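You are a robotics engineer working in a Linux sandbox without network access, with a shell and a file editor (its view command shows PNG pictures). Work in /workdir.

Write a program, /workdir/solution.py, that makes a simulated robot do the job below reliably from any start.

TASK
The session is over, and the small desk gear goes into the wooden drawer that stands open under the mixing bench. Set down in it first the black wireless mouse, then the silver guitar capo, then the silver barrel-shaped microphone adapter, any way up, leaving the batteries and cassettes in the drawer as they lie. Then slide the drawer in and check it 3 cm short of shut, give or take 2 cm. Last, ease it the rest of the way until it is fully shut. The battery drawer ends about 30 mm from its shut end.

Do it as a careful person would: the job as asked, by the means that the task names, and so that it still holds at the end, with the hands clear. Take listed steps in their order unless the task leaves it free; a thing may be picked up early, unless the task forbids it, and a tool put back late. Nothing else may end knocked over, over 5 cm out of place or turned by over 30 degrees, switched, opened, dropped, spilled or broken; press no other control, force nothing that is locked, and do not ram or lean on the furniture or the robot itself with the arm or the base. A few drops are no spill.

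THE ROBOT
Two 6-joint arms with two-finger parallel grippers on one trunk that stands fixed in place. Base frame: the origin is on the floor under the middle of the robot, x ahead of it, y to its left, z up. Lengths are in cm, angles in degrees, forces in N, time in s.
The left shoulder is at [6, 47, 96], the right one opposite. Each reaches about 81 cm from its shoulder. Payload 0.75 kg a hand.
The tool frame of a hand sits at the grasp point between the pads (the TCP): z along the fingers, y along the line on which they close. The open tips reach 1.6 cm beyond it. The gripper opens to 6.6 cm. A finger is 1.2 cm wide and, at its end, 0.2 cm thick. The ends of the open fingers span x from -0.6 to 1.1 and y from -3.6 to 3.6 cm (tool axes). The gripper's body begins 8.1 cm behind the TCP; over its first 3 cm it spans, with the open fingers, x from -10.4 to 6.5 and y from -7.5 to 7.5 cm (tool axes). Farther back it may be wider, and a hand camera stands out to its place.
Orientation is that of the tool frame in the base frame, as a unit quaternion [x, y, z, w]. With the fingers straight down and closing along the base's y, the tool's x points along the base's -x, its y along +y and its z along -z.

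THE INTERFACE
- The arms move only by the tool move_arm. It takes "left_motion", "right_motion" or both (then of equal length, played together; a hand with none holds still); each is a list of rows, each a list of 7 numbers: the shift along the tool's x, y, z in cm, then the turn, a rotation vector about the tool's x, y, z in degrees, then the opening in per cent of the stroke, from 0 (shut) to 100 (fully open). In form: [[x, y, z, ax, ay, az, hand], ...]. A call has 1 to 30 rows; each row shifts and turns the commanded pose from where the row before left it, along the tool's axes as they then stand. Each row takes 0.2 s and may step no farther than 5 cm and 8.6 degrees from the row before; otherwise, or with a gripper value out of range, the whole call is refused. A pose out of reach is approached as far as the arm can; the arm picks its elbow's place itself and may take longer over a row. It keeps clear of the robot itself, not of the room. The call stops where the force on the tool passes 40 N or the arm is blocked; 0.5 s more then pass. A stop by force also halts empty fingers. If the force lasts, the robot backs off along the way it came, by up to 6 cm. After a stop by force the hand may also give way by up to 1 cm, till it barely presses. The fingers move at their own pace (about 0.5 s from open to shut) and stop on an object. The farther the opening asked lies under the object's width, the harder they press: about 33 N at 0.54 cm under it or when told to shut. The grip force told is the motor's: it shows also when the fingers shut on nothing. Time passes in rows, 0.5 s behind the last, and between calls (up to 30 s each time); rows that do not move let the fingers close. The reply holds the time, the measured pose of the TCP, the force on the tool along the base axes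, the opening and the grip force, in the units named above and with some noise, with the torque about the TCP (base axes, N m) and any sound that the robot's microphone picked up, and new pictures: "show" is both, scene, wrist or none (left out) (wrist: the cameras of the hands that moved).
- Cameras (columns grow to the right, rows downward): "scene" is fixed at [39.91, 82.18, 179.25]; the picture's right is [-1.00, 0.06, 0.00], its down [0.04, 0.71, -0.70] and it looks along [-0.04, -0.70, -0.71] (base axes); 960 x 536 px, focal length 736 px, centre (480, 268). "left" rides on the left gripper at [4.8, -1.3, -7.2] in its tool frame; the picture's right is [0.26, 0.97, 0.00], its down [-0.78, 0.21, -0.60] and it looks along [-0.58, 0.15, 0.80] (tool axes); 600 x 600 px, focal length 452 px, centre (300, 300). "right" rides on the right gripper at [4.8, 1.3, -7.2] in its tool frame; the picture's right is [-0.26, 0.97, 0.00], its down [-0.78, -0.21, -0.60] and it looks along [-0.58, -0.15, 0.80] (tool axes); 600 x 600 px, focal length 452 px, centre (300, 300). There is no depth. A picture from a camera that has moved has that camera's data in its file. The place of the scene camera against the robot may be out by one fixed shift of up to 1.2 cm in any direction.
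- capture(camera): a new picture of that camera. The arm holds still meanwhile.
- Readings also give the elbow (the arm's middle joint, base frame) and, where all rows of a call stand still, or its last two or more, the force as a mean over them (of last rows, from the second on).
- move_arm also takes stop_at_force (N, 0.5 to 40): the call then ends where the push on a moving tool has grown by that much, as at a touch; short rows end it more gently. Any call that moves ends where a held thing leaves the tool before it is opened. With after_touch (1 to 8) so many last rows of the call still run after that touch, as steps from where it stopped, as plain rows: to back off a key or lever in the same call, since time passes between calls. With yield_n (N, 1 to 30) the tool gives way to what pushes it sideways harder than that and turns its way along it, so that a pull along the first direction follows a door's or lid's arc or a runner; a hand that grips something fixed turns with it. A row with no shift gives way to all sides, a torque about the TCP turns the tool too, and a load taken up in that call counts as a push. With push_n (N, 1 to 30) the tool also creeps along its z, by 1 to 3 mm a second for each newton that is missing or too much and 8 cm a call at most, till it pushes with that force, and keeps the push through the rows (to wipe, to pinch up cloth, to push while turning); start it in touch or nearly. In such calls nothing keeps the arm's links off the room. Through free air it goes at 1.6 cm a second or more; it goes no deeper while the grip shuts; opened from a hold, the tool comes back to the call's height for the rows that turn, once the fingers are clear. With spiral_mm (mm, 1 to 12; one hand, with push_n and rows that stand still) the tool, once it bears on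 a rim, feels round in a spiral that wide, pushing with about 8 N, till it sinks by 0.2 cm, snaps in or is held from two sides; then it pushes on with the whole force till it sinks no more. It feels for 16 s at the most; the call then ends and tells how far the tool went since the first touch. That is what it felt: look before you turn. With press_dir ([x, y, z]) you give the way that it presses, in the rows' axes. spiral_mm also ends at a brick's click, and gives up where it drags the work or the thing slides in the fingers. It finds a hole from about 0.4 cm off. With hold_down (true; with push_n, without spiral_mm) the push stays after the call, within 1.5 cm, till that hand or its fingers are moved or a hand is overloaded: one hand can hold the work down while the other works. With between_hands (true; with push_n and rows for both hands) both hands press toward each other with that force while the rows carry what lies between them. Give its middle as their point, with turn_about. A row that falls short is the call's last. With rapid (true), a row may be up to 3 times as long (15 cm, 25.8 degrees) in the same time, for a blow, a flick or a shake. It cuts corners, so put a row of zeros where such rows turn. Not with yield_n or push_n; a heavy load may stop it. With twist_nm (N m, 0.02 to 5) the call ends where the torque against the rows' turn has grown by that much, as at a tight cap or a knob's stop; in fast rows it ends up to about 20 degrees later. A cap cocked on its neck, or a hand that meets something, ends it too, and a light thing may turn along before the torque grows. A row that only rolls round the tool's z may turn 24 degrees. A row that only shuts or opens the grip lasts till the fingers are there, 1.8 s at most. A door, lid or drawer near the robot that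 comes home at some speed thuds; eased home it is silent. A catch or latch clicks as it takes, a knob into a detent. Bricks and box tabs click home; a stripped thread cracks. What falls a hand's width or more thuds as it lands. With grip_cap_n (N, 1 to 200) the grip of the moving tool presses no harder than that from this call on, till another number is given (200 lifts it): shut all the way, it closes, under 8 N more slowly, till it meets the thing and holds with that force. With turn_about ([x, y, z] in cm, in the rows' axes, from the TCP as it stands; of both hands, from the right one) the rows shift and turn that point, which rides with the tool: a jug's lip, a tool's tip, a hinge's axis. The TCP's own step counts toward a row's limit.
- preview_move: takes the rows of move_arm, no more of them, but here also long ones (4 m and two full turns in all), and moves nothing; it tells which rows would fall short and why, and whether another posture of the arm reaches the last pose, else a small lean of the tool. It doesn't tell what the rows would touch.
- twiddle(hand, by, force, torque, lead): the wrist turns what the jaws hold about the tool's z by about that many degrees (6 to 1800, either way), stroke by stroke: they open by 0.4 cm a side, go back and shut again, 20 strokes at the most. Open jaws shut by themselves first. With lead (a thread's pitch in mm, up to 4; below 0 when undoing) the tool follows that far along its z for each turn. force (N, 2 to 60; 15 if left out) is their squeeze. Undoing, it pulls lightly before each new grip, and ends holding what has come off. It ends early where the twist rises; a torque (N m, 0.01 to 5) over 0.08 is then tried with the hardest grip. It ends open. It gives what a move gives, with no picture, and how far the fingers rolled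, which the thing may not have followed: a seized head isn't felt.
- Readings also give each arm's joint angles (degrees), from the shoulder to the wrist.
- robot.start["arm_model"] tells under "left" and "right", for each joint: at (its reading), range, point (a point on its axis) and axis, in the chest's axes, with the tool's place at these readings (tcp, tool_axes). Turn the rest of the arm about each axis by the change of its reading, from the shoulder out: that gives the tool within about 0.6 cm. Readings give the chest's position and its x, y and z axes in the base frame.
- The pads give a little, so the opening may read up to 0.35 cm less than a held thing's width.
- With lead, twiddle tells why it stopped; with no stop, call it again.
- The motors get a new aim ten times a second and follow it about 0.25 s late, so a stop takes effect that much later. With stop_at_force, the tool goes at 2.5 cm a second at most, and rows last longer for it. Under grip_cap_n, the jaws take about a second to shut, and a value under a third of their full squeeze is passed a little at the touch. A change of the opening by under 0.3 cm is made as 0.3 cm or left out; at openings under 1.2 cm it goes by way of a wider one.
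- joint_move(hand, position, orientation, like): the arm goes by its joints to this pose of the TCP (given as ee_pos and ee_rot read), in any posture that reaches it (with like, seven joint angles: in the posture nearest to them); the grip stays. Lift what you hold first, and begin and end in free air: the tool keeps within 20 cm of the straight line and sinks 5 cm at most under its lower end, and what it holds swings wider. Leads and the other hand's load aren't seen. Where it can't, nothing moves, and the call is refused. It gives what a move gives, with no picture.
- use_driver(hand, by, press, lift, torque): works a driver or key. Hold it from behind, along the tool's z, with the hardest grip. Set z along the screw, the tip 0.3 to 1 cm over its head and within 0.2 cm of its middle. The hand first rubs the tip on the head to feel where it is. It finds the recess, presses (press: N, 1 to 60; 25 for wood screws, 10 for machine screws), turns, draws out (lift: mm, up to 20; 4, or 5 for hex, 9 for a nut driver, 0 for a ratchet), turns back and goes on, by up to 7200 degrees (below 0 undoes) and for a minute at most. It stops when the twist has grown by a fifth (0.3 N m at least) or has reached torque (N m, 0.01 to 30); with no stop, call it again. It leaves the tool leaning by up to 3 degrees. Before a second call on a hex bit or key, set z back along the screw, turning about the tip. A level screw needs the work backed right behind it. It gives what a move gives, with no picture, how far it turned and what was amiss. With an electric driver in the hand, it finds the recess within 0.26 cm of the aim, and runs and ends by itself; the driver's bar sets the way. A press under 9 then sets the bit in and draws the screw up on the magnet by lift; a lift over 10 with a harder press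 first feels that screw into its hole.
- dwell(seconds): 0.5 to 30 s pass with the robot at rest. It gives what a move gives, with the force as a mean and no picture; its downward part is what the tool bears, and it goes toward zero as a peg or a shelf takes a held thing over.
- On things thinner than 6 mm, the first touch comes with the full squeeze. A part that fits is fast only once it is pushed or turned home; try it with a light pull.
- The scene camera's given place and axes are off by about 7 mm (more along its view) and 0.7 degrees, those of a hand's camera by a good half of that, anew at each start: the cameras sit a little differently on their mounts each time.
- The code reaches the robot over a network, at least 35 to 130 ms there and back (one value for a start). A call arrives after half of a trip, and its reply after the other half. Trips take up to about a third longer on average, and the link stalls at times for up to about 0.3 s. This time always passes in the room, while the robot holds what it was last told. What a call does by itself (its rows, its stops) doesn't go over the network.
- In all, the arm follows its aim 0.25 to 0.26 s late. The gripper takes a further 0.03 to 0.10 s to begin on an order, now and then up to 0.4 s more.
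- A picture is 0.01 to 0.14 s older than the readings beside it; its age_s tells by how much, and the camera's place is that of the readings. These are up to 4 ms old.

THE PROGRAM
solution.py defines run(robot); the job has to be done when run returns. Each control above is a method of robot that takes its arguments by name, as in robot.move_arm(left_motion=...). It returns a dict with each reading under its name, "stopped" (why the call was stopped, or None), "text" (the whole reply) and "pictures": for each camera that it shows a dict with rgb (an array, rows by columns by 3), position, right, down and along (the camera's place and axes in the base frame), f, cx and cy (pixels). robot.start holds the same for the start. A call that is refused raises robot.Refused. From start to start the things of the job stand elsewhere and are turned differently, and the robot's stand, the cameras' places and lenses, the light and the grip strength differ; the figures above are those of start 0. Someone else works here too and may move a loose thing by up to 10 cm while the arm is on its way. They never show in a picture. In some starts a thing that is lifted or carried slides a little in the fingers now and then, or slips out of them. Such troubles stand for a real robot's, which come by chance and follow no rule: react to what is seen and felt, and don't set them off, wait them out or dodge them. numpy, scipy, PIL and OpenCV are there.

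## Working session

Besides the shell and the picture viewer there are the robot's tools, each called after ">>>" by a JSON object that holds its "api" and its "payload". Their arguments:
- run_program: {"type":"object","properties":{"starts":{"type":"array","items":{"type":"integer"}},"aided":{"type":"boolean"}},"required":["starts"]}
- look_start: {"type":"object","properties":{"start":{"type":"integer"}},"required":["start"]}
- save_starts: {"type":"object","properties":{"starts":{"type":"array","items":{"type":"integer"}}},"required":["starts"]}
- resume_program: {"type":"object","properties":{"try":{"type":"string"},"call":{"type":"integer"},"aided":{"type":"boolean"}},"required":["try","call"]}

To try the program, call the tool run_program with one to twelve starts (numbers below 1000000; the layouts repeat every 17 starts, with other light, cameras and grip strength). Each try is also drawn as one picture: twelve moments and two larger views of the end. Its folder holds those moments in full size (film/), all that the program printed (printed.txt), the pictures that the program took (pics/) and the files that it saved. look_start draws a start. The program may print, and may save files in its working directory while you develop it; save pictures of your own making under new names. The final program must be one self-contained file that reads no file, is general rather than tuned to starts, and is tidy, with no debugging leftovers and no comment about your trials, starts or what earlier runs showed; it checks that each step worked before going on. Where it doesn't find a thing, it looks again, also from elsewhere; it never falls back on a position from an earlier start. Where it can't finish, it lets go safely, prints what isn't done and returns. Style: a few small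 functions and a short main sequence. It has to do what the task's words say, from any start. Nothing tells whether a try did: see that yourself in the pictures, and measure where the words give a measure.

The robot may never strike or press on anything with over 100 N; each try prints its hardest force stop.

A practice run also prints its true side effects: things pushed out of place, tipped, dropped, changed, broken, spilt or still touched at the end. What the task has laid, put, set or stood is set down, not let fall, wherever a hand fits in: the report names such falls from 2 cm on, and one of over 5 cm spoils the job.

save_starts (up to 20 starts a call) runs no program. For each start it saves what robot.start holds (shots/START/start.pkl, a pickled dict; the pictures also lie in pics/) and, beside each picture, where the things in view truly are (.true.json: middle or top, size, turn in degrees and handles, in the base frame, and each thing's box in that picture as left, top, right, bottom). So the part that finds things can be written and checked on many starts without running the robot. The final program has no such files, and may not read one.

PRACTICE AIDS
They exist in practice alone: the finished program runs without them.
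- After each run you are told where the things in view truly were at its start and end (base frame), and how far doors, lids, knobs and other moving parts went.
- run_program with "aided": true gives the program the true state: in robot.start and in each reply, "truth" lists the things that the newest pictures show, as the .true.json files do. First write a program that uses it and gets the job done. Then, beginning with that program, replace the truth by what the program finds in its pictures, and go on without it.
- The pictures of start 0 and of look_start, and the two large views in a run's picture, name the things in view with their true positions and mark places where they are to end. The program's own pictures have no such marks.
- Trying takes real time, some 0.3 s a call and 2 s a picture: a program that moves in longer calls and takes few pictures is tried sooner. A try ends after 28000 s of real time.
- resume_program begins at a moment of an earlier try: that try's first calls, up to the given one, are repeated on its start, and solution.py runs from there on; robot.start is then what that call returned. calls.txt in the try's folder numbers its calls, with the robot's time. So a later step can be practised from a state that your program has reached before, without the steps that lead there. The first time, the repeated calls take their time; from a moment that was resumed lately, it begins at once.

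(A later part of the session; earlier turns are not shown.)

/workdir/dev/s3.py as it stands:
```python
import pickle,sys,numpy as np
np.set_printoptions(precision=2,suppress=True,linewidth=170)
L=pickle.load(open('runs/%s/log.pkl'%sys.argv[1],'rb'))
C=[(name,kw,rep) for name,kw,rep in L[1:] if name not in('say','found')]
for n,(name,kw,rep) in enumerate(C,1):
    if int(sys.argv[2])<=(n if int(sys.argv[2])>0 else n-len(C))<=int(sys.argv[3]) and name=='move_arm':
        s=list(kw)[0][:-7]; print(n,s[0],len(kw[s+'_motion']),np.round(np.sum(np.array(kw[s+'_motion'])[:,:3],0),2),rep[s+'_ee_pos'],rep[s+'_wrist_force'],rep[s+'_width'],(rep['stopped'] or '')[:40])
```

>>> {"api": "run_program", "payload": {"starts": [35,48,19,20,22,26]}}

```text
start 35: the program ran to its end; ended at 528 s after 255 calls; force stops 1, the hardest at 50 N; side effects: none; picture: runs/013_start35/film.png
truly, at the start (base frame, cm): wireless mouse middle [74.9, 28.6, 85.5], turned 114.0 degrees; battery drawer tray top [54.8, 7.0, 71.6], turned -90.0 degrees; guitar capo middle [59.7, 8.2, 84.6], turned 177.0 degrees; microphone barrel adapter middle [61.1, -15.1, 84.9], turned 52.0 degrees; battery drawer middle [49.0, 7.0, 73.6], slid to 22.0 (shut 0.0, open 30.0); rechargeable cell middle [39.8, 22.8, 72.3], turned -94.0 degrees; rechargeable cell middle [43.2, 23.2, 72.3], turned -101.0 degrees; rechargeable cell middle [39.7, 16.3, 72.3], turned -90.0 degrees; rechargeable cell middle [42.9, 16.2, 72.3], turned -81.0 degrees; rechargeable cell middle [46.4, 23.0, 72.3], turned -85.0 degrees; rechargeable cell middle [46.5, 16.3, 72.3], turned -94.0 degrees; rechargeable cell middle [49.7, 22.9, 72.3], turned -81.0 degrees; rechargeable cell middle [39.5, 8.8, 72.3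], turned -81.0 degrees; rechargeable cell middle [42.9, 9.3, 72.3], turned -81.0 degrees; rechargeable cell middle [49.4, 16.2, 72.3], turned -99.0 degrees; rechargeable cell middle [52.8, 22.8, 72.3], turned -82.0 degrees
truly, at the end (base frame, cm): battery drawer middle [71.0, 7.0, 73.6], slid to -0.0 (shut 0.0, open 30.0); arranger keyboard octave two d key middle [43.1, -48.6, 74.3], turned to -0.0 degrees (shut 0.0, open 3.0); arranger keyboard octave two e key middle [43.7, -51.0, 74.3], turned to -0.0 degrees (shut 0.0, open 3.0); arranger keyboard octave two g key middle [43.1, -55.3, 74.3], turned to -0.0 degrees (shut 0.0, open 3.0); arranger keyboard octave two f key middle [43.7, -52.9, 74.3], turned to -0.0 degrees (shut 0.0, open 3.0); arranger keyboard octave two c key middle [43.7, -46.2, 74.3], turned to -0.0 degrees (shut 0.0, open 3.0); arranger keyboard octave two a key middle [43.1, -57.5, 74.3], turned to -0.0 degrees (shut 0.0, open 3.0); arranger keyboard octave two d sharp key middle [46.7, -49.7, 75.2], turned to -0.0 degrees (shut 0.0, open 3.0); arranger keyboard octave two c sharp key middle [46.7, -47.5, 75.2], turned to -0.0 degrees (shut 0.0, open 3.0); arranger keyboard octave two f sharp key middle [46.7, -54.2, 75.2], turned to -0.0 degrees (shut 0.0, open 3.0); arranger keyboard octave two g sharp key middle [46.7, -56.4, 75.2], turned to -0.0 degrees (shut 0.0, open 3.0); arranger keyboard octave two b key middle [43.7, -59.9, 74.3], turned to -0.0 degrees (shut 0.0, open 3.0); arranger keyboard octave two a sharp key middle [46.7, -58.7, 75.2], turned to -0.0 degrees (shut 0.0, open 3.0); arranger keyboard octave three c key middle [43.7, -61.9, 74.3], turned to -0.0 degrees (shut 0.0, open 3.0); arranger keyboard pitch bend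 lever middle [44.0, -40.0, 74.1], turned to -0.0 degrees (shut 0.0, open 42.0); arranger keyboard octave three d key middle [43.1, -64.2, 74.3], turned to -0.0 degrees (shut 0.0, open 3.0)
truly, parts that move: battery drawer slides from 0 (shut) to 300 (open) mm: 220 at the start, -0 to 220 on the way, -0 at the end; arranger keyboard octave two c key turns from 0 (shut) to 3 (open) degrees: -0 at the start, -0 to -0 on the way, -0 at the end; arranger keyboard octave two d key turns from 0 (shut) to 3 (open) degrees: -0 at the start, -0 to -0 on the way, -0 at the end; arranger keyboard octave two c sharp key turns from 0 (shut) to 3 (open) degrees: -0 at the start, -0 to -0 on the way, -0 at the end; arranger keyboard pitch bend lever turns from 0 (shut) to 42 (open) degrees: -0 at the start, -0 to -0 on the way, -0 at the end; arranger keyboard octave two d sharp key turns from 0 (shut) to 3 (open) degrees: -0 at the start, -0 to -0 on the way, -0 at the end; arranger keyboard octave two e key turns from 0 (shut) to 3 (open) degrees: -0 at the start, -0 to -0 on the way, -0 at the end; arranger keyboard octave two f sharp key turns from 0 (shut) to 3 (open) degrees: -0 at the start, -0 to -0 on the way, -0 at the end
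mouse: set down in the drawer
capo: set down in the drawer
adapter: set down in the drawer
drawer: halted 3.0 cm short of shut
drawer: shut

start 48: the program ran to its end; ended at 539 s after 255 calls; force stops 0; side effects: none; picture: runs/013_start48/film.png
truly, at the start (base frame, cm): wireless mouse middle [70.8, 22.0, 85.5], turned 107.0 degrees; guitar capo middle [65.5, -6.7, 84.6], turned -129.0 degrees; microphone barrel adapter middle [55.8, -6.2, 84.9], turned -1.0 degrees; battery drawer middle [44.0, 2.0, 73.6], slid to 22.0 (shut 0.0, open 30.0); rechargeable cell middle [34.5, 3.8, 72.3], turned -81.0 degrees; rechargeable cell middle [37.9, 4.3, 72.3], turned -81.0 degrees; rechargeable cell middle [41.0, 4.0, 72.3], turned -93.0 degrees; rechargeable cell middle [44.2, 4.3, 72.3], turned -83.0 degrees; rechargeable cell middle [47.2, 3.8, 72.3], turned -85.0 degrees; rechargeable cell middle [34.7, 11.3, 72.3], turned -90.0 degrees; rechargeable cell middle [37.9, 11.2, 72.3], turned -81.0 degrees; rechargeable cell middle [41.5, 11.3, 72.3], turned -94.0 degrees; cassette middle [55.9, -10.0, 72.1], turned -88.0 degrees; rechargeable cell middle [44.4, 11.2, 72.3], turned -99.0 degrees; rechargeable cell middle [47.9, 10.7, 72.3], turned -97.0 degrees; cassette middle [55.7, 2.4, 72.1], turned -90.0 degrees
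truly, at the end (base frame, cm): battery drawer middle [66.0, 2.0, 73.6], slid to -0.0 (shut 0.0, open 30.0); arranger keyboard octave two d key middle [38.1, -53.6, 74.3], turned to -0.0 degrees (shut 0.0, open 3.0); arranger keyboard octave two c key middle [38.7, -51.2, 74.3], turned to -0.0 degrees (shut 0.0, open 3.0); arranger keyboard octave two c sharp key middle [41.7, -52.5, 75.2], turned to -0.0 degrees (shut 0.0, open 3.0); arranger keyboard octave two d sharp key middle [41.7, -54.7, 75.2], turned to -0.0 degrees (shut 0.0, open 3.0); arranger keyboard octave two e key middle [38.7, -56.0, 74.3], turned to -0.0 degrees (shut 0.0, open 3.0); arranger keyboard pitch bend lever middle [39.0, -45.0, 74.1], turned to -0.0 degrees (shut 0.0, open 42.0); arranger keyboard octave two f key middle [38.7, -57.9, 74.3], turned to -0.0 degrees (shut 0.0, open 3.0); arranger keyboard octave two f sharp key middle [41.7, -59.2, 75.2], turned to -0.0 degrees (shut 0.0, open 3.0); arranger keyboard octave two g key middle [38.1, -60.3, 74.3], turned to -0.0 degrees (shut 0.0, open 3.0); arranger keyboard octave two g sharp key middle [41.7, -61.4, 75.2], turned to -0.0 degrees (shut 0.0, open 3.0); arranger keyboard octave two a key middle [38.1, -62.5, 74.3], turned to -0.0 degrees (shut 0.0, open 3.0); arranger keyboard octave two a sharp key middle [41.7, -63.7, 75.2], turned to -0.0 degrees (shut 0.0, open 3.0); arranger keyboard octave two b key middle [38.7, -64.9, 74.3], turned to -0.0 degrees (shut 0.0, open 3.0); arranger keyboard octave three c key middle [38.7, -66.9, 74.3], turned to -0.0 degrees (shut 0.0, open 3.0); arranger keyboard playback button middle [53.0, -52.3, 76.9], slid to -0.0 (shut 0.0, open 0.3)
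truly, parts that move: battery drawer slides from 0 (shut) to 300 (open) mm: 220 at the start, -0 to 220 on the way, -0 at the end; arranger keyboard octave two c key turns from 0 (shut) to 3 (open) degrees: -0 at the start, -0 to -0 on the way, -0 at the end; arranger keyboard octave two c sharp key turns from 0 (shut) to 3 (open) degrees: -0 at the start, -0 to -0 on the way, -0 at the end; arranger keyboard pitch bend lever turns from 0 (shut) to 42 (open) degrees: -0 at the start, -0 to -0 on the way, -0 at the end; arranger keyboard octave two d key turns from 0 (shut) to 3 (open) degrees: -0 at the start, -0 to -0 on the way, -0 at the end; arranger keyboard octave two d sharp key turns from 0 (shut) to 3 (open) degrees: -0 at the start, -0 to -0 on the way, -0 at the end; arranger keyboard octave two e key turns from 0 (shut) to 3 (open) degrees: -0 at the start, -0 to -0 on the way, -0 at the end; arranger keyboard octave two f key turns from 0 (shut) to 3 (open) degrees: -0 at the start, -0 to -0 on the way, -0 at the end
mouse: set down in the drawer
capo: set down in the drawer
adapter: set down in the drawer
drawer: halted 2.8 cm short of shut
drawer: shut

start 19: the program ran to its end; ended at 645 s after 295 calls; force stops 0; side effects: none; picture: runs/013_start19/film.png
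truly, at the start (base frame, cm): wireless mouse middle [59.4, 16.9, 85.5], turned -87.0 degrees; battery drawer tray top [49.8, 12.0, 71.6], turned -90.0 degrees; guitar capo middle [68.5, 16.7, 84.6], turned -97.0 degrees; microphone barrel adapter middle [60.1, -7.8, 84.9], turned 156.0 degrees; battery drawer middle [44.0, 12.0, 73.6], slid to 22.0 (shut 0.0, open 30.0); rechargeable cell middle [34.7, 21.3, 72.3], turned -90.0 degrees; rechargeable cell middle [34.5, 13.8, 72.3], turned -81.0 degrees; rechargeable cell middle [37.9, 21.2, 72.3], turned -81.0 degrees; rechargeable cell middle [34.8, 27.8, 72.3], turned -94.0 degrees; rechargeable cell middle [37.9, 14.3, 72.3], turned -81.0 degrees; rechargeable cell middle [38.2, 28.2, 72.3], turned -101.0 degrees; rechargeable cell middle [41.5, 21.3, 72.3], turned -94.0 degrees; rechargeable cell middle [41.0, 14.0, 72.3], turned -93.0 degrees; rechargeable cell middle [41.4, 28.0, 72.3], turned -85.0 degrees; rechargeable cell middle [44.4, 21.2, 72.3], turned -99.0 degrees; rechargeable cell middle [44.2, 14.3, 72.3], turned -83.0 degrees
truly, at the end (base frame, cm): battery drawer middle [66.0, 12.0, 73.6], slid to -0.0 (shut 0.0, open 30.0); arranger keyboard octave two g key middle [38.1, -50.3, 74.3], turned to -0.0 degrees (shut 0.0, open 3.0); arranger keyboard octave two a key middle [38.1, -52.5, 74.3], turned to -0.0 degrees (shut 0.0, open 3.0); arranger keyboard octave two f key middle [38.7, -47.9, 74.3], turned to -0.0 degrees (shut 0.0, open 3.0); arranger keyboard octave two g sharp key middle [41.7, -51.4, 75.2], turned to -0.0 degrees (shut 0.0, open 3.0); arranger keyboard octave two f sharp key middle [41.7, -49.2, 75.2], turned to -0.0 degrees (shut 0.0, open 3.0); arranger keyboard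 octave two a sharp key middle [41.7, -53.7, 75.2], turned to -0.0 degrees (shut 0.0, open 3.0); arranger keyboard octave two e key middle [38.7, -46.0, 74.3], turned to -0.0 degrees (shut 0.0, open 3.0); arranger keyboard octave two b key middle [38.7, -54.9, 74.3], turned to -0.0 degrees (shut 0.0, open 3.0); mini keyboard octave three f key middle [43.6, -65.7, 79.3], turned to -0.0 degrees (shut 0.0, open 3.0); arranger keyboard octave two d key middle [38.1, -43.6, 74.3], turned to -0.0 degrees (shut 0.0, open 3.0); arranger keyboard octave two d sharp key middle [41.7, -44.7, 75.2], turned to -0.0 degrees (shut 0.0, open 3.0); arranger keyboard octave three c key middle [38.7, -56.9, 74.3], turned to -0.0 degrees (shut 0.0, open 3.0); arranger keyboard octave three c sharp key middle [41.7, -58.1, 75.2], turned to -0.0 degrees (shut 0.0, open 3.0); arranger keyboard octave three d key middle [38.1, -59.2, 74.3], turned to -0.0 degrees (shut 0.0, open 3.0); arranger keyboard octave two c sharp key middle [41.7, -42.5, 75.2], turned to -0.0 degrees (shut 0.0, open 3.0)
truly, parts that move: battery drawer slides from 0 (shut) to 300 (open) mm: 220 at the start, -0 to 220 on the way, -0 at the end; arranger keyboard pitch bend lever turns from 0 (shut) to 42 (open) degrees: -0 at the start, -0 to -0 on the way, -0 at the end; arranger keyboard octave two d sharp key turns from 0 (shut) to 3 (open) degrees: -0 at the start, -0 to -0 on the way, -0 at the end; arranger keyboard octave two c sharp key turns from 0 (shut) to 3 (open) degrees: -0 at the start, -0 to -0 on the way, -0 at the end; arranger keyboard octave two d key turns from 0 (shut) to 3 (open) degrees: -0 at the start, -0 to -0 on the way, -0 at the end; arranger keyboard octave two e key turns from 0 (shut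) to 3 (open) degrees: -0 at the start, -0 to -0 on the way, -0 at the end; arranger keyboard octave two f sharp key turns from 0 (shut) to 3 (open) degrees: -0 at the start, -0 to -0 on the way, -0 at the end; arranger keyboard octave two c key turns from 0 (shut) to 3 (open) degrees: -0 at the start, -0 to -0 on the way, -0 at the end
mouse: set down in the drawer
capo: set down in the drawer
adapter: set down in the drawer
drawer: halted 2.2 cm short of shut
drawer: shut

start 20: the program ran to its end; ended at 542 s after 261 calls; force stops 0; side effects: none; picture: runs/013_start20/film.png
truly, at the start (base frame, cm): wireless mouse middle [60.1, 26.8, 85.5], turned 100.0 degrees; battery drawer tray top [49.8, 2.0, 71.6], turned -90.0 degrees; guitar capo middle [66.3, -7.6, 84.6], turned -168.0 degrees; microphone barrel adapter middle [52.9, -0.4, 84.9], turned -159.0 degrees; battery drawer middle [44.0, 2.0, 73.6], slid to 22.0 (shut 0.0, open 30.0); rechargeable cell middle [34.5, 3.8, 72.3], turned -81.0 degrees; rechargeable cell middle [37.9, 4.3, 72.3], turned -81.0 degrees; rechargeable cell middle [41.0, 4.0, 72.3], turned -93.0 degrees; rechargeable cell middle [44.2, 4.3, 72.3], turned -83.0 degrees; rechargeable cell middle [47.2, 3.8, 72.3], turned -85.0 degrees; rechargeable cell middle [34.7, 11.3, 72.3], turned -90.0 degrees; rechargeable cell middle [37.9, 11.2, 72.3], turned -81.0 degrees; cassette middle [55.9, -10.0, 72.1], turned -88.0 degrees; rechargeable cell middle [41.5, 11.3, 72.3], turned -94.0 degrees; rechargeable cell middle [44.4, 11.2, 72.3], turned -99.0 degrees; rechargeable cell middle [47.9, 10.7, 72.3], turned -97.0 degrees
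truly, at the end (base frame, cm): battery drawer middle [66.0, 2.0, 73.6], slid to -0.0 (shut 0.0, open 30.0); arranger keyboard octave two d key middle [38.1, -53.6, 74.3], turned to -0.0 degrees (shut 0.0, open 3.0); arranger keyboard octave two c key middle [38.7, -51.2, 74.3], turned to -0.0 degrees (shut 0.0, open 3.0); arranger keyboard octave two c sharp key middle [41.7, -52.5, 75.2], turned to -0.0 degrees (shut 0.0, open 3.0); arranger keyboard octave two e key middle [38.7, -56.0, 74.3], turned to -0.0 degrees (shut 0.0, open 3.0); arranger keyboard octave two d sharp key middle [41.7, -54.7, 75.2], turned to -0.0 degrees (shut 0.0, open 3.0); arranger keyboard pitch bend lever middle [39.0, -45.0, 74.1], turned to -0.0 degrees (shut 0.0, open 42.0); arranger keyboard octave two f key middle [38.7, -57.9, 74.3], turned to -0.0 degrees (shut 0.0, open 3.0); arranger keyboard octave two g key middle [38.1, -60.3, 74.3], turned to -0.0 degrees (shut 0.0, open 3.0); arranger keyboard octave two f sharp key middle [41.7, -59.2, 75.2], turned to -0.0 degrees (shut 0.0, open 3.0); arranger keyboard octave two g sharp key middle [41.7, -61.4, 75.2], turned to -0.0 degrees (shut 0.0, open 3.0); arranger keyboard octave two a key middle [38.1, -62.5, 74.3], turned to -0.0 degrees (shut 0.0, open 3.0); arranger keyboard octave two a sharp key middle [41.7, -63.7, 75.2], turned to -0.0 degrees (shut 0.0, open 3.0); arranger keyboard octave two b key middle [38.7, -64.9, 74.3], turned to -0.0 degrees (shut 0.0, open 3.0); arranger keyboard octave three c key middle [38.7, -66.9, 74.3], turned to -0.0 degrees (shut 0.0, open 3.0); arranger keyboard playback button middle [53.0, -52.3, 76.9], slid to -0.0 (shut 0.0, open 0.3)
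truly, parts that move: battery drawer slides from 0 (shut) to 300 (open) mm: 220 at the start, -0 to 220 on the way, -0 at the end; arranger keyboard octave two c key turns from 0 (shut) to 3 (open) degrees: -0 at the start, -0 to -0 on the way, -0 at the end; arranger keyboard octave two c sharp key turns from 0 (shut) to 3 (open) degrees: -0 at the start, -0 to -0 on the way, -0 at the end; arranger keyboard octave two d key turns from 0 (shut) to 3 (open) degrees: -0 at the start, -0 to -0 on the way, -0 at the end; arranger keyboard pitch bend lever turns from 0 (shut) to 42 (open) degrees: -0 at the start, -0 to -0 on the way, -0 at the end; arranger keyboard octave two d sharp key turns from 0 (shut) to 3 (open) degrees: -0 at the start, -0 to -0 on the way, -0 at the end; arranger keyboard octave two e key turns from 0 (shut) to 3 (open) degrees: -0 at the start, -0 to -0 on the way, -0 at the end; arranger keyboard octave two f key turns from 0 (shut) to 3 (open) degrees: -0 at the start, -0 to -0 on the way, -0 at the end
mouse: set down in the drawer
capo: set down in the drawer
adapter: set down in the drawer
drawer: halted 2.7 cm short of shut
drawer: shut

start 22: the program ran to its end; ended at 534 s after 247 calls; force stops 1, the hardest at 46 N; side effects: none; picture: runs/013_start22/film.png
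truly, at the start (base frame, cm): wireless mouse middle [64.5, 27.3, 85.5], turned 81.0 degrees; battery drawer tray top [49.8, 2.0, 71.6], turned -90.0 degrees; guitar capo middle [59.7, -4.9, 84.6], turned -137.0 degrees; microphone barrel adapter middle [67.7, -14.8, 84.9], turned -112.0 degrees; battery drawer middle [44.0, 2.0, 73.6], slid to 22.0 (shut 0.0, open 30.0); rechargeable cell middle [34.5, 3.8, 72.3], turned -81.0 degrees; rechargeable cell middle [37.9, 4.3, 72.3], turned -81.0 degrees; rechargeable cell middle [41.0, 4.0, 72.3], turned -93.0 degrees; rechargeable cell middle [44.2, 4.3, 72.3], turned -83.0 degrees; rechargeable cell middle [34.7, 11.3, 72.3], turned -90.0 degrees; rechargeable cell middle [37.9, 11.2, 72.3], turned -81.0 degrees; rechargeable cell middle [47.2, 3.8, 72.3], turned -85.0 degrees
truly, at the end (base frame, cm): battery drawer middle [66.0, 2.0, 73.6], slid to -0.0 (shut 0.0, open 30.0); arranger keyboard octave two d key middle [38.1, -53.6, 74.3], turned to -0.0 degrees (shut 0.0, open 3.0); arranger keyboard octave two c key middle [38.7, -51.2, 74.3], turned to -0.0 degrees (shut 0.0, open 3.0); arranger keyboard octave two c sharp key middle [41.7, -52.5, 75.2], turned to -0.0 degrees (shut 0.0, open 3.0); arranger keyboard octave two e key middle [38.7, -56.0, 74.3], turned to -0.0 degrees (shut 0.0, open 3.0); arranger keyboard octave two d sharp key middle [41.7, -54.7, 75.2], turned to -0.0 degrees (shut 0.0, open 3.0); arranger keyboard pitch bend lever middle [39.0, -45.0, 74.1], turned to -0.0 degrees (shut 0.0, open 42.0); arranger keyboard octave two f key middle [38.7, -57.9, 74.3], turned to -0.0 degrees (shut 0.0, open 3.0); arranger keyboard octave two g key middle [38.1, -60.3, 74.3], turned to -0.0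 degrees (shut 0.0, open 3.0); arranger keyboard octave two f sharp key middle [41.7, -59.2, 75.2], turned to -0.0 degrees (shut 0.0, open 3.0); arranger keyboard octave two g sharp key middle [41.7, -61.4, 75.2], turned to -0.0 degrees (shut 0.0, open 3.0); arranger keyboard octave two a key middle [38.1, -62.6, 74.3], turned to -0.0 degrees (shut 0.0, open 3.0); arranger keyboard octave two a sharp key middle [41.7, -63.7, 75.2], turned to -0.0 degrees (shut 0.0, open 3.0); arranger keyboard octave two b key middle [38.7, -64.9, 74.3], turned to -0.0 degrees (shut 0.0, open 3.0); arranger keyboard octave three c key middle [38.7, -66.9, 74.3], turned to -0.0 degrees (shut 0.0, open 3.0); arranger keyboard playback button middle [53.0, -52.3, 76.9], slid to -0.0 (shut 0.0, open 0.3)
truly, parts that move: battery drawer slides from 0 (shut) to 300 (open) mm: 220 at the start, -0 to 220 on the way, -0 at the end; arranger keyboard octave two d key turns from 0 (shut) to 3 (open) degrees: -0 at the start, -0 to -0 on the way, -0 at the end; arranger keyboard octave two c key turns from 0 (shut) to 3 (open) degrees: -0 at the start, -0 to -0 on the way, -0 at the end; arranger keyboard octave two c sharp key turns from 0 (shut) to 3 (open) degrees: -0 at the start, -0 to -0 on the way, -0 at the end; arranger keyboard octave two d sharp key turns from 0 (shut) to 3 (open) degrees: -0 at the start, -0 to -0 on the way, -0 at the end; arranger keyboard octave two e key turns from 0 (shut) to 3 (open) degrees: -0 at the start, -0 to -0 on the way, -0 at the end; arranger keyboard pitch bend lever turns from 0 (shut) to 42 (open) degrees: -0 at the start, -0 to -0 on the way, -0 at the end; arranger keyboard octave two f key turns from 0 (shut) to 3 (open) degrees: -0 at the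 start, -0 to -0 on the way, -0 at the end
mouse: set down in the drawer
capo: set down in the drawer
adapter: set down in the drawer
drawer: halted 2.7 cm short of shut
drawer: shut

start 26: the program ran to its end; ended at 488 s after 251 calls; force stops 0; side effects: none; picture: runs/013_start26/film.png
truly, at the start (base frame, cm): wireless mouse middle [43.3, 48.9, 85.5], turned -160.0 degrees; battery drawer tray top [55.0, 29.6, 71.6], turned -45.0 degrees; guitar capo middle [69.0, 44.4, 84.6], turned 65.0 degrees; microphone barrel adapter middle [70.6, 27.7, 84.9], turned 145.0 degrees; battery drawer middle [50.9, 25.5, 73.6], slid to 22.0 (shut 0.0, open 30.0); rechargeable cell middle [37.7, 34.9, 72.3], turned -40.0 degrees; rechargeable cell middle [40.2, 37.2, 72.3], turned -36.0 degrees; rechargeable cell middle [35.3, 32.8, 72.3], turned -56.0 degrees; rechargeable cell middle [42.4, 39.3, 72.3], turned -37.0 degrees; rechargeable cell middle [33.2, 30.1, 72.3], turned -49.0 degrees; rechargeable cell middle [42.6, 30.3, 72.3], turned -49.0 degrees; rechargeable cell middle [44.6, 32.2, 72.3], turned -54.0 degrees; rechargeable cell middle [40.1, 27.6, 72.3], turned -36.0 degrees; rechargeable cell middle [47.5, 34.4, 72.3], turned -52.0 degrees; rechargeable cell middle [37.7, 25.4, 72.3], turned -45.0 degrees; cassette middle [50.0, 43.0, 72.1], turned -46.0 degrees
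truly, at the end (base frame, cm): battery drawer middle [66.5, 41.0, 73.6], slid to -0.0 (shut 0.0, open 30.0); tone channel fader middle [49.6, 79.8, 91.1], slid to 0.0 (shut 0.0, open 6.0); phono channel fader middle [46.3, 83.1, 91.1], slid to 0.0 (shut 0.0, open 6.0); recorder record button middle [65.0, 62.7, 89.8], slid to -0.0 (shut 0.0, open 0.3); recorder play button middle [66.9, 60.8, 89.8], slid to -0.0 (shut 0.0, open 0.3); master fader middle [58.7, 77.1, 91.1], slid to 4.5 (shut 0.0, open 6.0); recorder rewind button middle [68.8, 58.9, 89.8], slid to -0.0 (shut 0.0, open 0.3); drums channel fader middle [39.7, 89.7, 91.1], slid to 0.0 (shut 0.0, open 6.0)
truly, parts that move: battery drawer slides from 0 (shut) to 300 (open) mm: 220 at the start, 0 to 220 on the way, -0 at the end; tone channel fader slides from 0 (shut) to 60 (open) mm: 0 at the start, 0 to 0 on the way, 0 at the end; phono channel fader slides from 0 (shut) to 60 (open) mm: 0 at the start, 0 to 0 on the way, 0 at the end; recorder record button slides from 0 (shut) to 3 (open) mm: -0 at the start, -0 to -0 on the way, -0 at the end; recorder play button slides from 0 (shut) to 3 (open) mm: -0 at the start, -0 to -0 on the way, -0 at the end; recorder rewind button slides from 0 (shut) to 3 (open) mm: -0 at the start, -0 to -0 on the way, -0 at the end; tape channel fader slides from 0 (shut) to 60 (open) mm: 0 at the start, 0 to 0 on the way, 0 at the end; recorder fast forward button slides from 0 (shut) to 3 (open) mm: -0 at the start, -0 to -0 on the way, -0 at the end
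mouse: set down in the drawer
capo: set down in the drawer
adapter: set down in the drawer
drawer: halted 2.0 cm short of shut
drawer: shut
```

```bash
cd /workdir; cat > dev/b.sh <<'EOF'
#!/bin/sh
# one line per run
for p in "$@"; do for d in /workdir/runs/$p*; do f=$d/out.txt; echo "$(basename $d | sed 's/.*start//'): $(grep -h ' feel' $f | sed 's/.*feel *\[//; s/\].*//' | awk '{printf "%.1f/%.1f ", sqrt($1*$1+$2*$2),$3}')| $(grep -h ' width' $f | awk '{printf "%s ",$4}')| surveys $(grep -c 'look survey' $f) stops $(grep -c STOP $f) | $(grep -h 'HEARD\| home\| seen\| slide' $f | cut -c10- | sed 's/\[.*//; s/reached//; s/slide/s/' | tr -s ' \n' ' ')"; done; done
EOF
chmod +x dev/b.sh; dev/b.sh 013; grep -h "find" runs/013_start19/out.txt | cut -c1-110; python dev/s3.py 013_start26 -45 -30 | head -16
```

```text
19: 0.3/0.2 0.2/0.1 0.1/0.1 0.2/-0.2 0.1/0.0 0.2/-0.7 | 5.49 1.12 1.66 | surveys 2 stops 0 |  s 6.0 6.24 s 3.0 3.24 seen 2.2 s 1.5 1.45 home True -0.12 seen -0.1 
20: 0.0/-0.2 0.0/-0.5 0.1/-0.1 0.3/-0.6 0.1/-0.1 0.2/-0.8 | 5.44 1.12 1.66 | surveys 1 stops 0 |  s 6.0 6.04 s 3.0 2.88 seen 2.7 s 1.5 1.34 home True -0.07 seen -0.0 
22: 0.1/0.7 0.1/0.2 0.1/0.8 0.2/-0.5 0.1/0.8 0.4/-0.3 | 5.48 1.11 1.65 | surveys 1 stops 1 |  s 6.0 6.18 s 3.0 3.17 seen 2.7 s 1.5 1.58 home True 0.47 seen -0.1 
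26: 0.0/-0.2 0.1/-0.4 0.2/-0.4 0.1/-0.8 0.1/-0.6 0.2/-0.6 | 5.47 4.44 1.65 | surveys 1 stops 0 |  s 6.0 6.04 s 3.0 3.08 seen 2.0 s 1.5 1.59 home True -0.39 seen 0.1 
35: 0.1/-0.2 0.3/-0.5 0.1/-0.1 0.1/0.9 0.0/-0.0 0.3/-0.4 | 5.47 4.92 1.65 | surveys 1 stops 1 |  s 6.0 6.04 s 3.0 2.98 seen 3.0 s 1.5 1.69 home True -0.08 seen -0.0 
48: 0.1/0.1 0.2/-0.3 0.1/0.0 0.1/-0.2 0.0/0.2 0.2/-1.0 | 5.45 1.09 1.67 | surveys 1 stops 0 |  s 6.0 6.04 s 3.0 3.12 seen 2.8 s 1.5 1.58 home True 0.15 seen -0.1 
 43   105 find mouse False | 0.39(57.4 -26.2 83.5 99) 0.38(59.1 -40.9 83.7 -175) 0.36(61.2 -6.8 84.5 73)
 83   208 find mouse (58.9 17.1 84.0 -88) | 0.80(58.9 17.1 83.8 -88) 0.47(66.3 16.5 83.6 -95) 0.35(60.9 -6.8 8
 83   208 find capo (68.4 17.0 84.0 -97) | 0.83(68.4 17.0 84.1 -97) 0.72(67.4 16.7 84.3 -6 flipped) 0.40(61.2 
 83   208 find adapter (59.8 -7.5 84.0 -26) | 0.66(59.8 -7.5 84.4 -26)
 88   245 find mouse (59.0 17.0 84.0 94) | 0.77(59.0 17.0 83.4 94) 0.77(59.0 17.0 83.4 -86) 0.27(63.0 7.9 84.2
133   314 find mouse (42.7 4.8 71.6 -113) | 0.68(42.7 4.8 70.8 -113) 0.68(42.6 4.8 70.8 -114) 0.46(34.4 -5.0 7
137   326 find capo (68.2 16.7 84.0 -98) | 0.79(68.2 16.8 84.1 -98) 0.79(68.2 16.7 84.1 -98) 0.57(69.1 16.6 84
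188   402 find capo (44.1 -3.0 71.6 180) | 0.80(44.1 -3.0 71.4 180) 0.80(44.1 -3.1 71.3 180) 0.52(44.1 -4.0 71
195   428 find adapter (59.9 -7.4 84.0 155) | 0.75(59.9 -7.4 84.2 155) 0.75(60.0 -7.4 84.1 156) 0.32(57.9 -19.
244   510 find adapter (34.8 3.4 71.6 -87) | 0.63(34.8 3.4 71.7 -87) 0.63(34.8 3.4 71.6 94) 0.63(34.9 31.3 71.
206 l 10 [-7.7  -0.4  -6.68] [43.25, 31.39, 87.41] [9.1, -8.2, -8.9] 0.0 
207 l 30 [-6.84 -2.6  -2.23] [47.04, 31.16, 94.64] [-14.2, 11.1, -2.4] 6.54 
208 l 30 [-2.23 -1.53 -1.39] [48.93, 28.79, 95.11] [-22.2, 12.4, -6.0] 6.54 
209 l 5 [-0.18  0.03 -0.9 ] [49.19, 28.29, 95.85] [-23.0, 12.4, -5.7] 6.54 
211 l 19 [-1.99 -2.79 -0.77] [49.98, 24.77, 96.04] [-26.5, 10.6, -7.1] 6.54 
213 l 30 [0.85 5.8  5.59] [46.33, 30.8, 90.6] [17.0, -11.7, -2.6] 0.0 
214 l 22 [3.2  2.9  0.73] [43.28, 31.57, 89.68] [1.6, -0.7, 5.1] 0.0 
215 l 11 [9.83 0.66 8.08] [42.94, 31.41, 77.05] [0.9, -1.2, 5.5] 0.0 
216 l 22 [-2.42  0.16  3.1 ] [44.77, 33.28, 76.38] [-20.1, -1.4, 10.1] 0.0 
217 l 8 [-0.74  0.05  1.01] [45.59, 34.11, 76.35] [-20.1, -0.8, 11.0] 0.0 
218 l 3 [-0.06  0.    0.08] [45.64, 34.15, 76.35] [-18.4, -2.8, 7.1] 0.0 
219 l 3 [-0.06  0.    0.08] [45.72, 34.21, 76.31] [-20.7, -0.8, 10.6] 0.0 
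220 l 3 [-0.06  0.    0.08] [45.84, 34.34, 76.33] [-21.2, 1.7, 10.3] 0.0 
221 l 3 [-0.06  0.    0.08] [45.89, 34.39, 76.34] [-20.3, -1.3, 7.5] 0.0 
```

```bash
cd /workdir; ls; ls src dev; wc -l src/*; cat dev/build.sh
```

```text
dev
out.txt
pics
runs
shots
solution.py
src
start0
dev:
aided.py
b.sh
build.sh
cal.py
crop.py
ed.py
env.py
exp1.py
exp2.py
exp3.py
f1.py
final.py
fit1.py
fit2.py
lay.py
lib.py
logs.py
m0_.png
m1.png
m1_.png
m2.png
m3.png
m4.png
m_adapter.png
m_capo.png
m_mouse.png
mask.png
mont.py
o.sh
o1.txt
o2.txt
o3.txt
o4.txt
p1.py
p2.py
p3.py
p4.py
pnp.py
pnp0.py
q1.py
q10.py
q11.py
q12.py
q13.py
q14.py
q2.py
q3.py
q4.py
q5.py
q6.py
q7.py
q8.py
q9.py
reach.py
s1.py
s2.py
s3.py
s4.py
s5.py
s6.py
s7.py
s8.py
sfm.py
src_012
summ.py
t1.py
t2.py
t3.py
trace.py
truth.py
v1.py
v2.py
v3.py
v4.py
v5.py
v6.py

src:
a_head.py
b_arm.py
c_cal.py
d_world.py
e_plan.py
f_desk.py
g_things.py
h_look.py
i_stow.py
j_shut.py
   83 src/a_head.py
  172 src/b_arm.py
  101 src/c_cal.py
  143 src/d_world.py
   90 src/e_plan.py
   82 src/f_desk.py
  117 src/g_things.py
   71 src/h_look.py
  104 src/i_stow.py
  124 src/j_shut.py
 1087 total
#!/bin/sh
cd /workdir; cat src/[a-y]_*.py > dev/final.py
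if [ "$1" = final ]; then cp dev/final.py solution.py; else cat dev/final.py dev/trace.py > solution.py; fi
python -m pyflakes dev/final.py 2>/dev/null; wc -l solution.py
```

```bash
cd /workdir; cat src/a_head.py src/b_*.py src/c_*.py
```

```text
"""Put the mouse, the capo and the adapter into the open drawer, check it short of shut, then shut it.

Lengths are in cm and angles in degrees. A pose is a 4 x 4 matrix, in the base frame unless said otherwise.
The bench frame lies on the floor under the bench's front edge, level with the middle of the drawer;
its x points into the bench.
"""
from collections import namedtuple
from contextlib import suppress
from itertools import combinations

import cv2
import numpy as np
from numpy.lib.stride_tricks import sliding_window_view
from scipy.ndimage import binary_dilation, label, maximum_filter
from scipy.spatial.transform import Rotation

# ---------------------------------------------------------------- geometry

RANDOM = np.random.default_rng(0)


def turn(axes, *angles):
    """Poses that turn about the given moving axes; the angles may be arrays."""
    angles = np.stack(np.broadcast_arrays(*angles), -1)
    poses = np.tile(np.eye(4), (angles[..., 0].size, 1, 1))
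    poses[:, :3, :3] = Rotation.from_euler(axes, angles.reshape(len(poses), -1), degrees=True).as_matrix()
    return poses.reshape(angles.shape[:-1] + (4, 4))


def shift(x=0.0, y=0.0, z=0.0):
    """Poses that only shift; the lengths may be arrays."""
    offsets = np.stack(np.broadcast_arrays(x, y, z), -1)
    poses = np.tile(np.eye(4), offsets.shape[:-1] + (1, 1))
    poses[..., :3, 3] = offsets
    return poses


def carry(poses, points):
    """The points (n x 3) as each of the poses places them."""
    return np.asarray(points) @ np.swapaxes(poses[..., :3, :3], -1, -2) + poses[..., None, :3, 3]


def grid(*axes):
    """All combinations of the values on the axes, one per row."""
    return np.stack(np.meshgrid(*axes, indexing="ij"), -1).reshape(-1, len(axes)).astype(float)


def block(xs, ys, zs, step=0.6):
    """Points that fill a box."""
    return grid(*(np.linspace(a, b, int(np.ceil((b - a) / step)) + 1) for a, b in (xs, ys, zs)))


def distance(pose, other):
    return np.linalg.norm((pose - other)[:3, 3])


def heading(poses, axis=0):
    return np.degrees(np.arctan2(poses[..., 1, axis], poses[..., 0, axis]))


def search(cost, bounds, tries=2000, rounds=50, brood=250):
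    """The cheapest values between the bounds, and their cost: ever fewer of the best random tries walk downhill."""
    low, high = np.transpose(bounds).astype(float)
    values = RANDOM.uniform(low, high, (tries, len(low)))
    costs = cost(values)
    for stride, count in zip(np.geomspace(0.2, 0.01, rounds), np.geomspace(brood // 3, 2, rounds).astype(int)):
        best, shape = np.argsort(costs)[:count], (brood // count, count, len(low))
        steps = RANDOM.normal(0, stride, shape) * (RANDOM.random(shape) < 0.35) * (high - low)
        new = np.clip(values[best] + steps, low, high)
        costs = np.vstack([costs[best], cost(new.reshape(-1, len(low))).reshape(-1, count)])
        values, costs = np.vstack([values[None, best], new])[costs.argmin(0), np.arange(count)], costs.min(0)
    return values[costs.argmin()], costs.min()


def excess(values, limit=0.0):
    return np.maximum(values - limit, 0.0)


def hand_turn(yaw, pitch, roll=0.0):
    """Fingers down, then tipped forward by pitch and sideways by roll; forward is at the heading yaw."""
    return turn("ZXY", yaw, roll, 180.0 - np.asarray(pitch))


# ---------------------------------------------------------------- the arms

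UPPER_ARM, FOREARM, WRIST_TO_TCP, ELBOW_OFFSET = 30.594, 30.0, 19.97, 11.31
JOINT_LOW = np.array([-150, -80, 22, -140, 12, -165])
JOINT_HIGH = np.array([150, 67.5, 160, 140, 120, 165])
JOINT_EASE = np.array([20, 20, 30, 60, 20, 30])
JOINT_WEIGHT = np.array([1, 1, 3, 1, 1, 1])
SHOULDER_SLACK = 1.8  # friction holds the shoulder till its command has turned back this far
STROKE = 6.6
View = namedtuple("View", "arm joints width picture")


class Hitch(Exception):
    """A step did not work."""


class Slip(Hitch):
    """The thing held has left the fingers."""


class Arm:
    """One arm. Poses are true ones: the readings, corrected by the calibration in `error`."""

    def __init__(self, robot, side):
        self.robot, self.side, self.reply = robot, side, robot.start
        self.sign = 1 if side == "left" else -1
        self.shoulder = np.array([6.0, 47.0 * self.sign, 96.0])
        self.error = np.zeros(12)  # six joint offsets, then the shift and the turn of the camera on its mount
        self.shoulder_way = 1  # 1 if it last lowered the arm, -1 if it raised it
        self.opening = STROKE
        self.load = []  # points on the thing held, in the tool frame

    def forward(self, joints):
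        base, lift, bend, roll, tip, spin = np.moveaxis(joints, -1, 0)
        elbow = shift(*self.shoulder) @ turn("ZY", base, lift + ELBOW_OFFSET) @ shift(z=UPPER_ARM)
        wrist = elbow @ turn("Y", bend - ELBOW_OFFSET) @ shift(z=FOREARM)
        return wrist @ turn("ZYZ", roll, tip, spin) @ shift(z=WRIST_TO_TCP)

    def inverse(self, poses):
        """The joint angles for poses. Out of reach, the elbow comes out bent the wrong way."""
        x, y, z = np.moveaxis(poses[..., :3, 3] - WRIST_TO_TCP * poses[..., :3, 2] - self.shoulder, -1, 0)
        bend = np.arccos((x * x + y * y + z * z - UPPER_ARM**2 - FOREARM**2) / (2 * UPPER_ARM * FOREARM) + 0j)
        bend, overreach = bend.real, np.abs(bend.imag)
        lift = np.arctan2(np.hypot(x, y), z) - np.arctan2(FOREARM * np.sin(bend), UPPER_ARM + FOREARM * np.cos(bend))
        base, lift, bend = np.degrees([np.arctan2(y, x), lift, bend - overreach])
        m = turn("YZ", -lift - bend, -base) @ poses
        wrist = np.degrees([np.arctan2(m[..., 1, 2], m[..., 0, 2]), np.arccos(np.clip(m[..., 2, 2], -1, 1)),
                            np.arctan2(m[..., 2, 1], -m[..., 2, 0])])
        return np.stack([base, lift - ELBOW_OFFSET, bend + ELBOW_OFFSET, *wrist], -1)

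    def strain(self, *poses):
        """A cost that grows where one of the poses has a joint near the end of its range, and steeply beyond."""
        joints = self.inverse(np.array(np.broadcast_arrays(*poses))) - self.error[:6]
        beyond = np.maximum(JOINT_LOW - joints, joints - JOINT_HIGH).max(0)
        return (JOINT_WEIGHT * excess(1 + beyond / JOINT_EASE) ** 2 + 2 * excess(beyond)).sum(-1)

    def read_joints(self):
        return np.delete(self.reply[self.side + "_joint angles"], 2) * [-self.sign, 1, 1, -self.sign, 1, -self.sign]

    def pose(self):
        return self.forward(self.read_joints() + self.error[:6])

    def width(self):
        return self.reply[self.side + "_width"]

    def force(self):
        return np.array(self.reply[self.side + "_wrist_force"])

    def follow(self, goals, pace):
        """Go through the goals joint by joint, by at most `pace` cm a row. False if the arm was stopped."""
        path = [self.read_joints()]
        for joints in self.inverse(np.reshape(goals, (-1, 4, 4))) - self.error[:6]:
            way = self.forward(np.linspace(path[-1], joints, 21))[:, :3, 3]
            length = 20 * np.linalg.norm(np.diff(way, axis=0), axis=1).max()
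            count = int(max(length / pace, np.abs(joints - path[-1]).sum() / 8) + 0.999)
            path += list(np.linspace(path[-1], joints, count + 1)[1:])
        return self.send(path)

    def trace(self, poses):
        """Make the steps between the poses, without making up for how far the hand is off the first."""
        return self.send(self.inverse(poses) - self.error[:6])

    def nudge(self, offset):
        """Shift the fingertips a little with the wrist's joints at rest, for these move by jerks."""
        joints = self.read_joints()
        tips = carry(self.forward(joints + self.error[:6] + np.eye(4, 6, -1)), [TIP])[:, 0]
        change = np.linalg.solve((tips[1:] - tips[0]).T, offset)
        return self.send(np.linspace(joints, joints + np.append(change, (0, 0, 0)), 3))

    def send(self, path, **options):
        """Play a path of joint angles; where the shoulder reverses, an added row takes up its slack."""
        told, slack = [path[0]], np.zeros(6)
        for before, after in zip(path, path[1:]):
            if (after[1] - before[1]) * self.shoulder_way < -0.05:
                self.shoulder_way *= -1
                slack[1] += self.shoulder_way * SHOULDER_SLACK
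                told.append(before + slack)
            told.append(after + slack)
        poses = self.forward(np.array(told + told[-1:]))
        steps = np.linalg.inv(poses[:-1]) @ poses[1:]
        turns = Rotation.from_matrix(steps[:, :3, :3]).as_rotvec(degrees=True)
        rows = np.c_[steps[:, :3, 3], turns, np.full(len(steps), 100 * self.opening / STROKE)].tolist()
        for first in range(0, len(rows), 30):
            self.reply = self.robot.move_arm(**{self.side + "_motion": rows[first:first + 30]}, **options)
            stopped = self.reply["stopped"] or ""
            if stopped:
                self.shoulder_way = 1
            if self.load and (self.width() < 0.4 or "left the tool" in stopped):
                self.load = []
                raise Slip("it slipped out of the fingers")
            if stopped:
                return False
        return True

    def lowest(self, poses):
        """The height of the lowest point of the hand and its load, at these poses."""
        return carry(poses, np.vstack([HAND_BODY, fingers(np.eye(4), self.opening), *self.load]))[..., 2].min(-1)

    def route(self, goal, above):
        """Poses on the way to the goal, raised at the shoulder so that the hand and its load pass above a height."""
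        start, end = self.inverse(np.array([self.pose(), goal]))
        path = np.linspace(start, end, int(np.abs(end - start).max() / 8) + 2)
        for _ in range(4):
            path[:, 1] -= excess(above - self.lowest(self.forward(path)))
        return [*self.forward(path), goal]

    def draw_in(self, goal):
        """Near full stretch, shoulder and elbow moving together read as a hard push; so they take turns."""
        start, end = self.inverse(np.array([self.pose(), goal]))
        turns = [(0, -2.6, 0, 0, 0, 0), (0, 0.1, 0, 0, 0, 0), (0, 0, 4.7, 0, -1.5, 0), (0, 0, -0.7, 0, 0, 0)]
        count = int((min(end[2], 52) - start[2]) / 4)
        if count > 0:
            self.follow(self.forward(start + np.cumsum(turns * count, 0)), 3.0)

    def move(self, goal, pace=3.0, above=0.0):
        """Go to the goal, passing above a height if one is given."""
        for attempt in range(6):
            if above or attempt:
                self.draw_in(goal)
            if self.follow(self.route(goal, above), pace):
                return
        raise Hitch(f"the {self.side} arm is held up")

    def settle(self, goal, pace, within):
        """Move, and work against the joints' friction till the hand is that near the goal."""
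        for _ in range(8):
            self.move(goal, pace)
            if distance(self.pose(), goal) < within:
                return

    def feel_down(self, goal, step=0.4):
        """Creep down till the hand or its load comes to rest, a little past the goal at most; then ease off."""
        heights = [(self.pose() - goal)[2, 3]]
        while heights[-1] > -1.6 and len(heights) < 60:
            self.follow(shift(z=heights[-1] - step) @ goal, 1.0)
            heights.append((self.pose() - goal)[2, 3])
            patience = 4 if heights[-1] < 1.1 else 8
            if len(heights) > patience and heights[-1 - patience] - heights[-1] < step:
                self.move(shift(z=0.4) @ self.pose())
                break

    def grip(self, opening):
        """Move the fingers, gently at first so that they flick nothing away."""
        self.opening, self.load = min(opening, STROKE), []
        for force in (7, 200):
            self.send([self.read_joints()] * 2, grip_cap_n=force)

    def let_go(self):
        self.grip(self.width() + 1.2)

    def look(self):
        return View(self, self.read_joints(), self.width(), self.robot.capture(camera=self.side)["pictures"][self.side])
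# ---------------------------------------------------------------- calibration

ERROR_SPREAD = np.array([2, 0.6, 0.6, 5, 2, 3] + [0.4] * 6)
RIM = np.array([(-0.68, 3.3, -1.37), (-0.09, 3.3, 1.63), (0.92, 3.3, 1.63), (0.92, 3.46, 1.63), (1.33, 4.34, -0.37)])
OPEN_TIPS = np.array([(0.5, 3.3, 1.6), (0.5, -3.3, 1.6)])


def mount(view, error):
    """The camera's pose in the tool frame: x to the right, y down, z along."""
    told = np.eye(4)
    told[:3] = np.transpose([view.picture[key] for key in ("right", "down", "along", "position")])
    return shift(*error[6:9]) @ np.linalg.inv(view.arm.forward(view.joints)) @ told @ turn("XYZ", *error[9:])


def camera(view, error=None):
    error = view.arm.error if error is None else error
    return view.arm.forward(view.joints + error[:6]) @ mount(view, error)


def project(view, points, pose=None):
    """Columns and rows of the points in a view."""
    seen = carry(np.linalg.inv(camera(view) if pose is None else pose), points)
    return seen[..., :2] / np.maximum(seen[..., 2:], 0.5) * view.picture["f"] + centre_of(view.picture)


def centre_of(picture):
    return np.array([picture["cx"], picture["cy"]]) - 0.5


def sample(image, pixels):
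    """The image's values at a table of pixels; there are none outside it."""
    return cv2.remap(image, pixels.astype(np.float32), None, cv2.INTER_LINEAR, borderValue=(np.nan,) * 3)


def brightness(picture):
    return np.log(cv2.cvtColor(picture["rgb"], cv2.COLOR_RGB2GRAY) + np.float32(5))


def find_tips(views):
    """Where the open fingertips show in an arm's views: their dark rims stay while all else changes."""
    image = cv2.GaussianBlur(np.mean([brightness(view.picture) for view in views], 0), (0, 0), 1.0)
    told = mount(views[0], np.zeros(12))
    rim = np.vstack([np.linspace(a, b, count, endpoint=False) for a, b, count in zip(RIM, RIM[1:], (20, 14, 2, 20))])

    def cost(offsets):
        total = 0
        for side in (1, -1):
            pixels = project(views[0], rim * (1, side, 1) + offsets[:, None], told)
            along = np.gradient(pixels, axis=-2)
            across = 1.5 * along[..., ::-1] * (side, -side) / np.linalg.norm(along, axis=-1, keepdims=True)
            total += np.nan_to_num(sample(image, pixels - across) - sample(image, pixels + across)).mean(-1)
        return total

    return project(views[0], OPEN_TIPS + search(cost, [(-0.9, 0.9)] * 3, 3000, 20)[0], told)


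def features(picture):
    """Rays to the picture's key points, and their descriptors."""
    grey = (255 * (cv2.cvtColor(picture["rgb"], cv2.COLOR_RGB2GRAY) / 255) ** 0.7).astype(np.uint8)
    keys, codes = cv2.SIFT_create(1500, contrastThreshold=0.02).detectAndCompute(grey, None)
    if len(keys) < 2:
        return np.zeros((2, 3)), np.zeros((2, 128))
    rays = np.c_[np.array([key.pt for key in keys]) - 0.25 - centre_of(picture), np.full(len(keys), picture["f"])]
    return rays / np.linalg.norm(rays, axis=1, keepdims=True), np.sqrt(codes / codes.sum(1, keepdims=True))


def matches(views):
    """For each point found in two views: the views' numbers and the two rays. The fingers are left out."""
    found, keys = [], [features(view.picture) for view in views]
    for (i, (rays, codes)), (j, (other_rays, other_codes)) in combinations(enumerate(keys), 2):
        gaps = 1 - codes @ other_codes.T
        partner, least = gaps.argmin(1), np.partition(gaps, 1, axis=1)
        good = (least[:, 0] < 0.55 * least[:, 1]) & (gaps.argmin(0)[partner] == np.arange(len(gaps)))
        good &= np.linalg.norm(rays - other_rays[partner], axis=1) > 0.01
        found.append(np.c_[np.full((good.sum(), 2), (i, j)), rays[good], other_rays[partner[good]]])
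    found = np.vstack(found)
    return found[:, :2].T.astype(int), np.stack([found[:, 2:5], found[:, 5:]])


def calibrate(arms, views):
    """Fit both arms' errors so that rays to the same point meet and the fingertips show where they are."""
    numbers, rays = matches(views)
    own = [[view for view in views if view.arm is arm] for arm in arms]
    tips = [find_tips(part) for part in own]

    def misses(errors):
        errors = errors.reshape(2, -1)
        poses = np.array([camera(view, errors[arms.index(view.arm)]) for view in views])[numbers]
        first, second = (poses[..., :3, :3] @ rays[..., None])[..., 0]
        normals = np.cross(poses[1, :, :3, 3] - poses[0, :, :3, 3], [first, second])
        apart = views[0].picture["f"] * (normals[0] * second).sum(1) / np.sqrt((normals**2).sum((0, 2)))
        told_tips = [project(part[0], OPEN_TIPS, mount(part[0], error)) for part, error in zip(own, errors)]
        return np.append(apart, np.subtract(told_tips, tips))

    errors, spread = np.zeros(24), np.tile(ERROR_SPREAD, 2)
    for scale in np.geomspace(25, 0.8, 16):
        miss = misses(errors)
        slopes = np.transpose([misses(errors + 1e-3 * unit) - miss for unit in np.eye(24)]) / 1e-3
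        weighted = slopes.T * np.append((2 * scale * (1 + (miss[:-8] / scale) ** 2)) ** -2, np.ones(8))
        errors = errors - np.linalg.solve(weighted @ slopes + np.diag(spread**-2), weighted @ miss + errors / spread**2)
    arms[0].error, arms[1].error = errors.reshape(2, -1)
```

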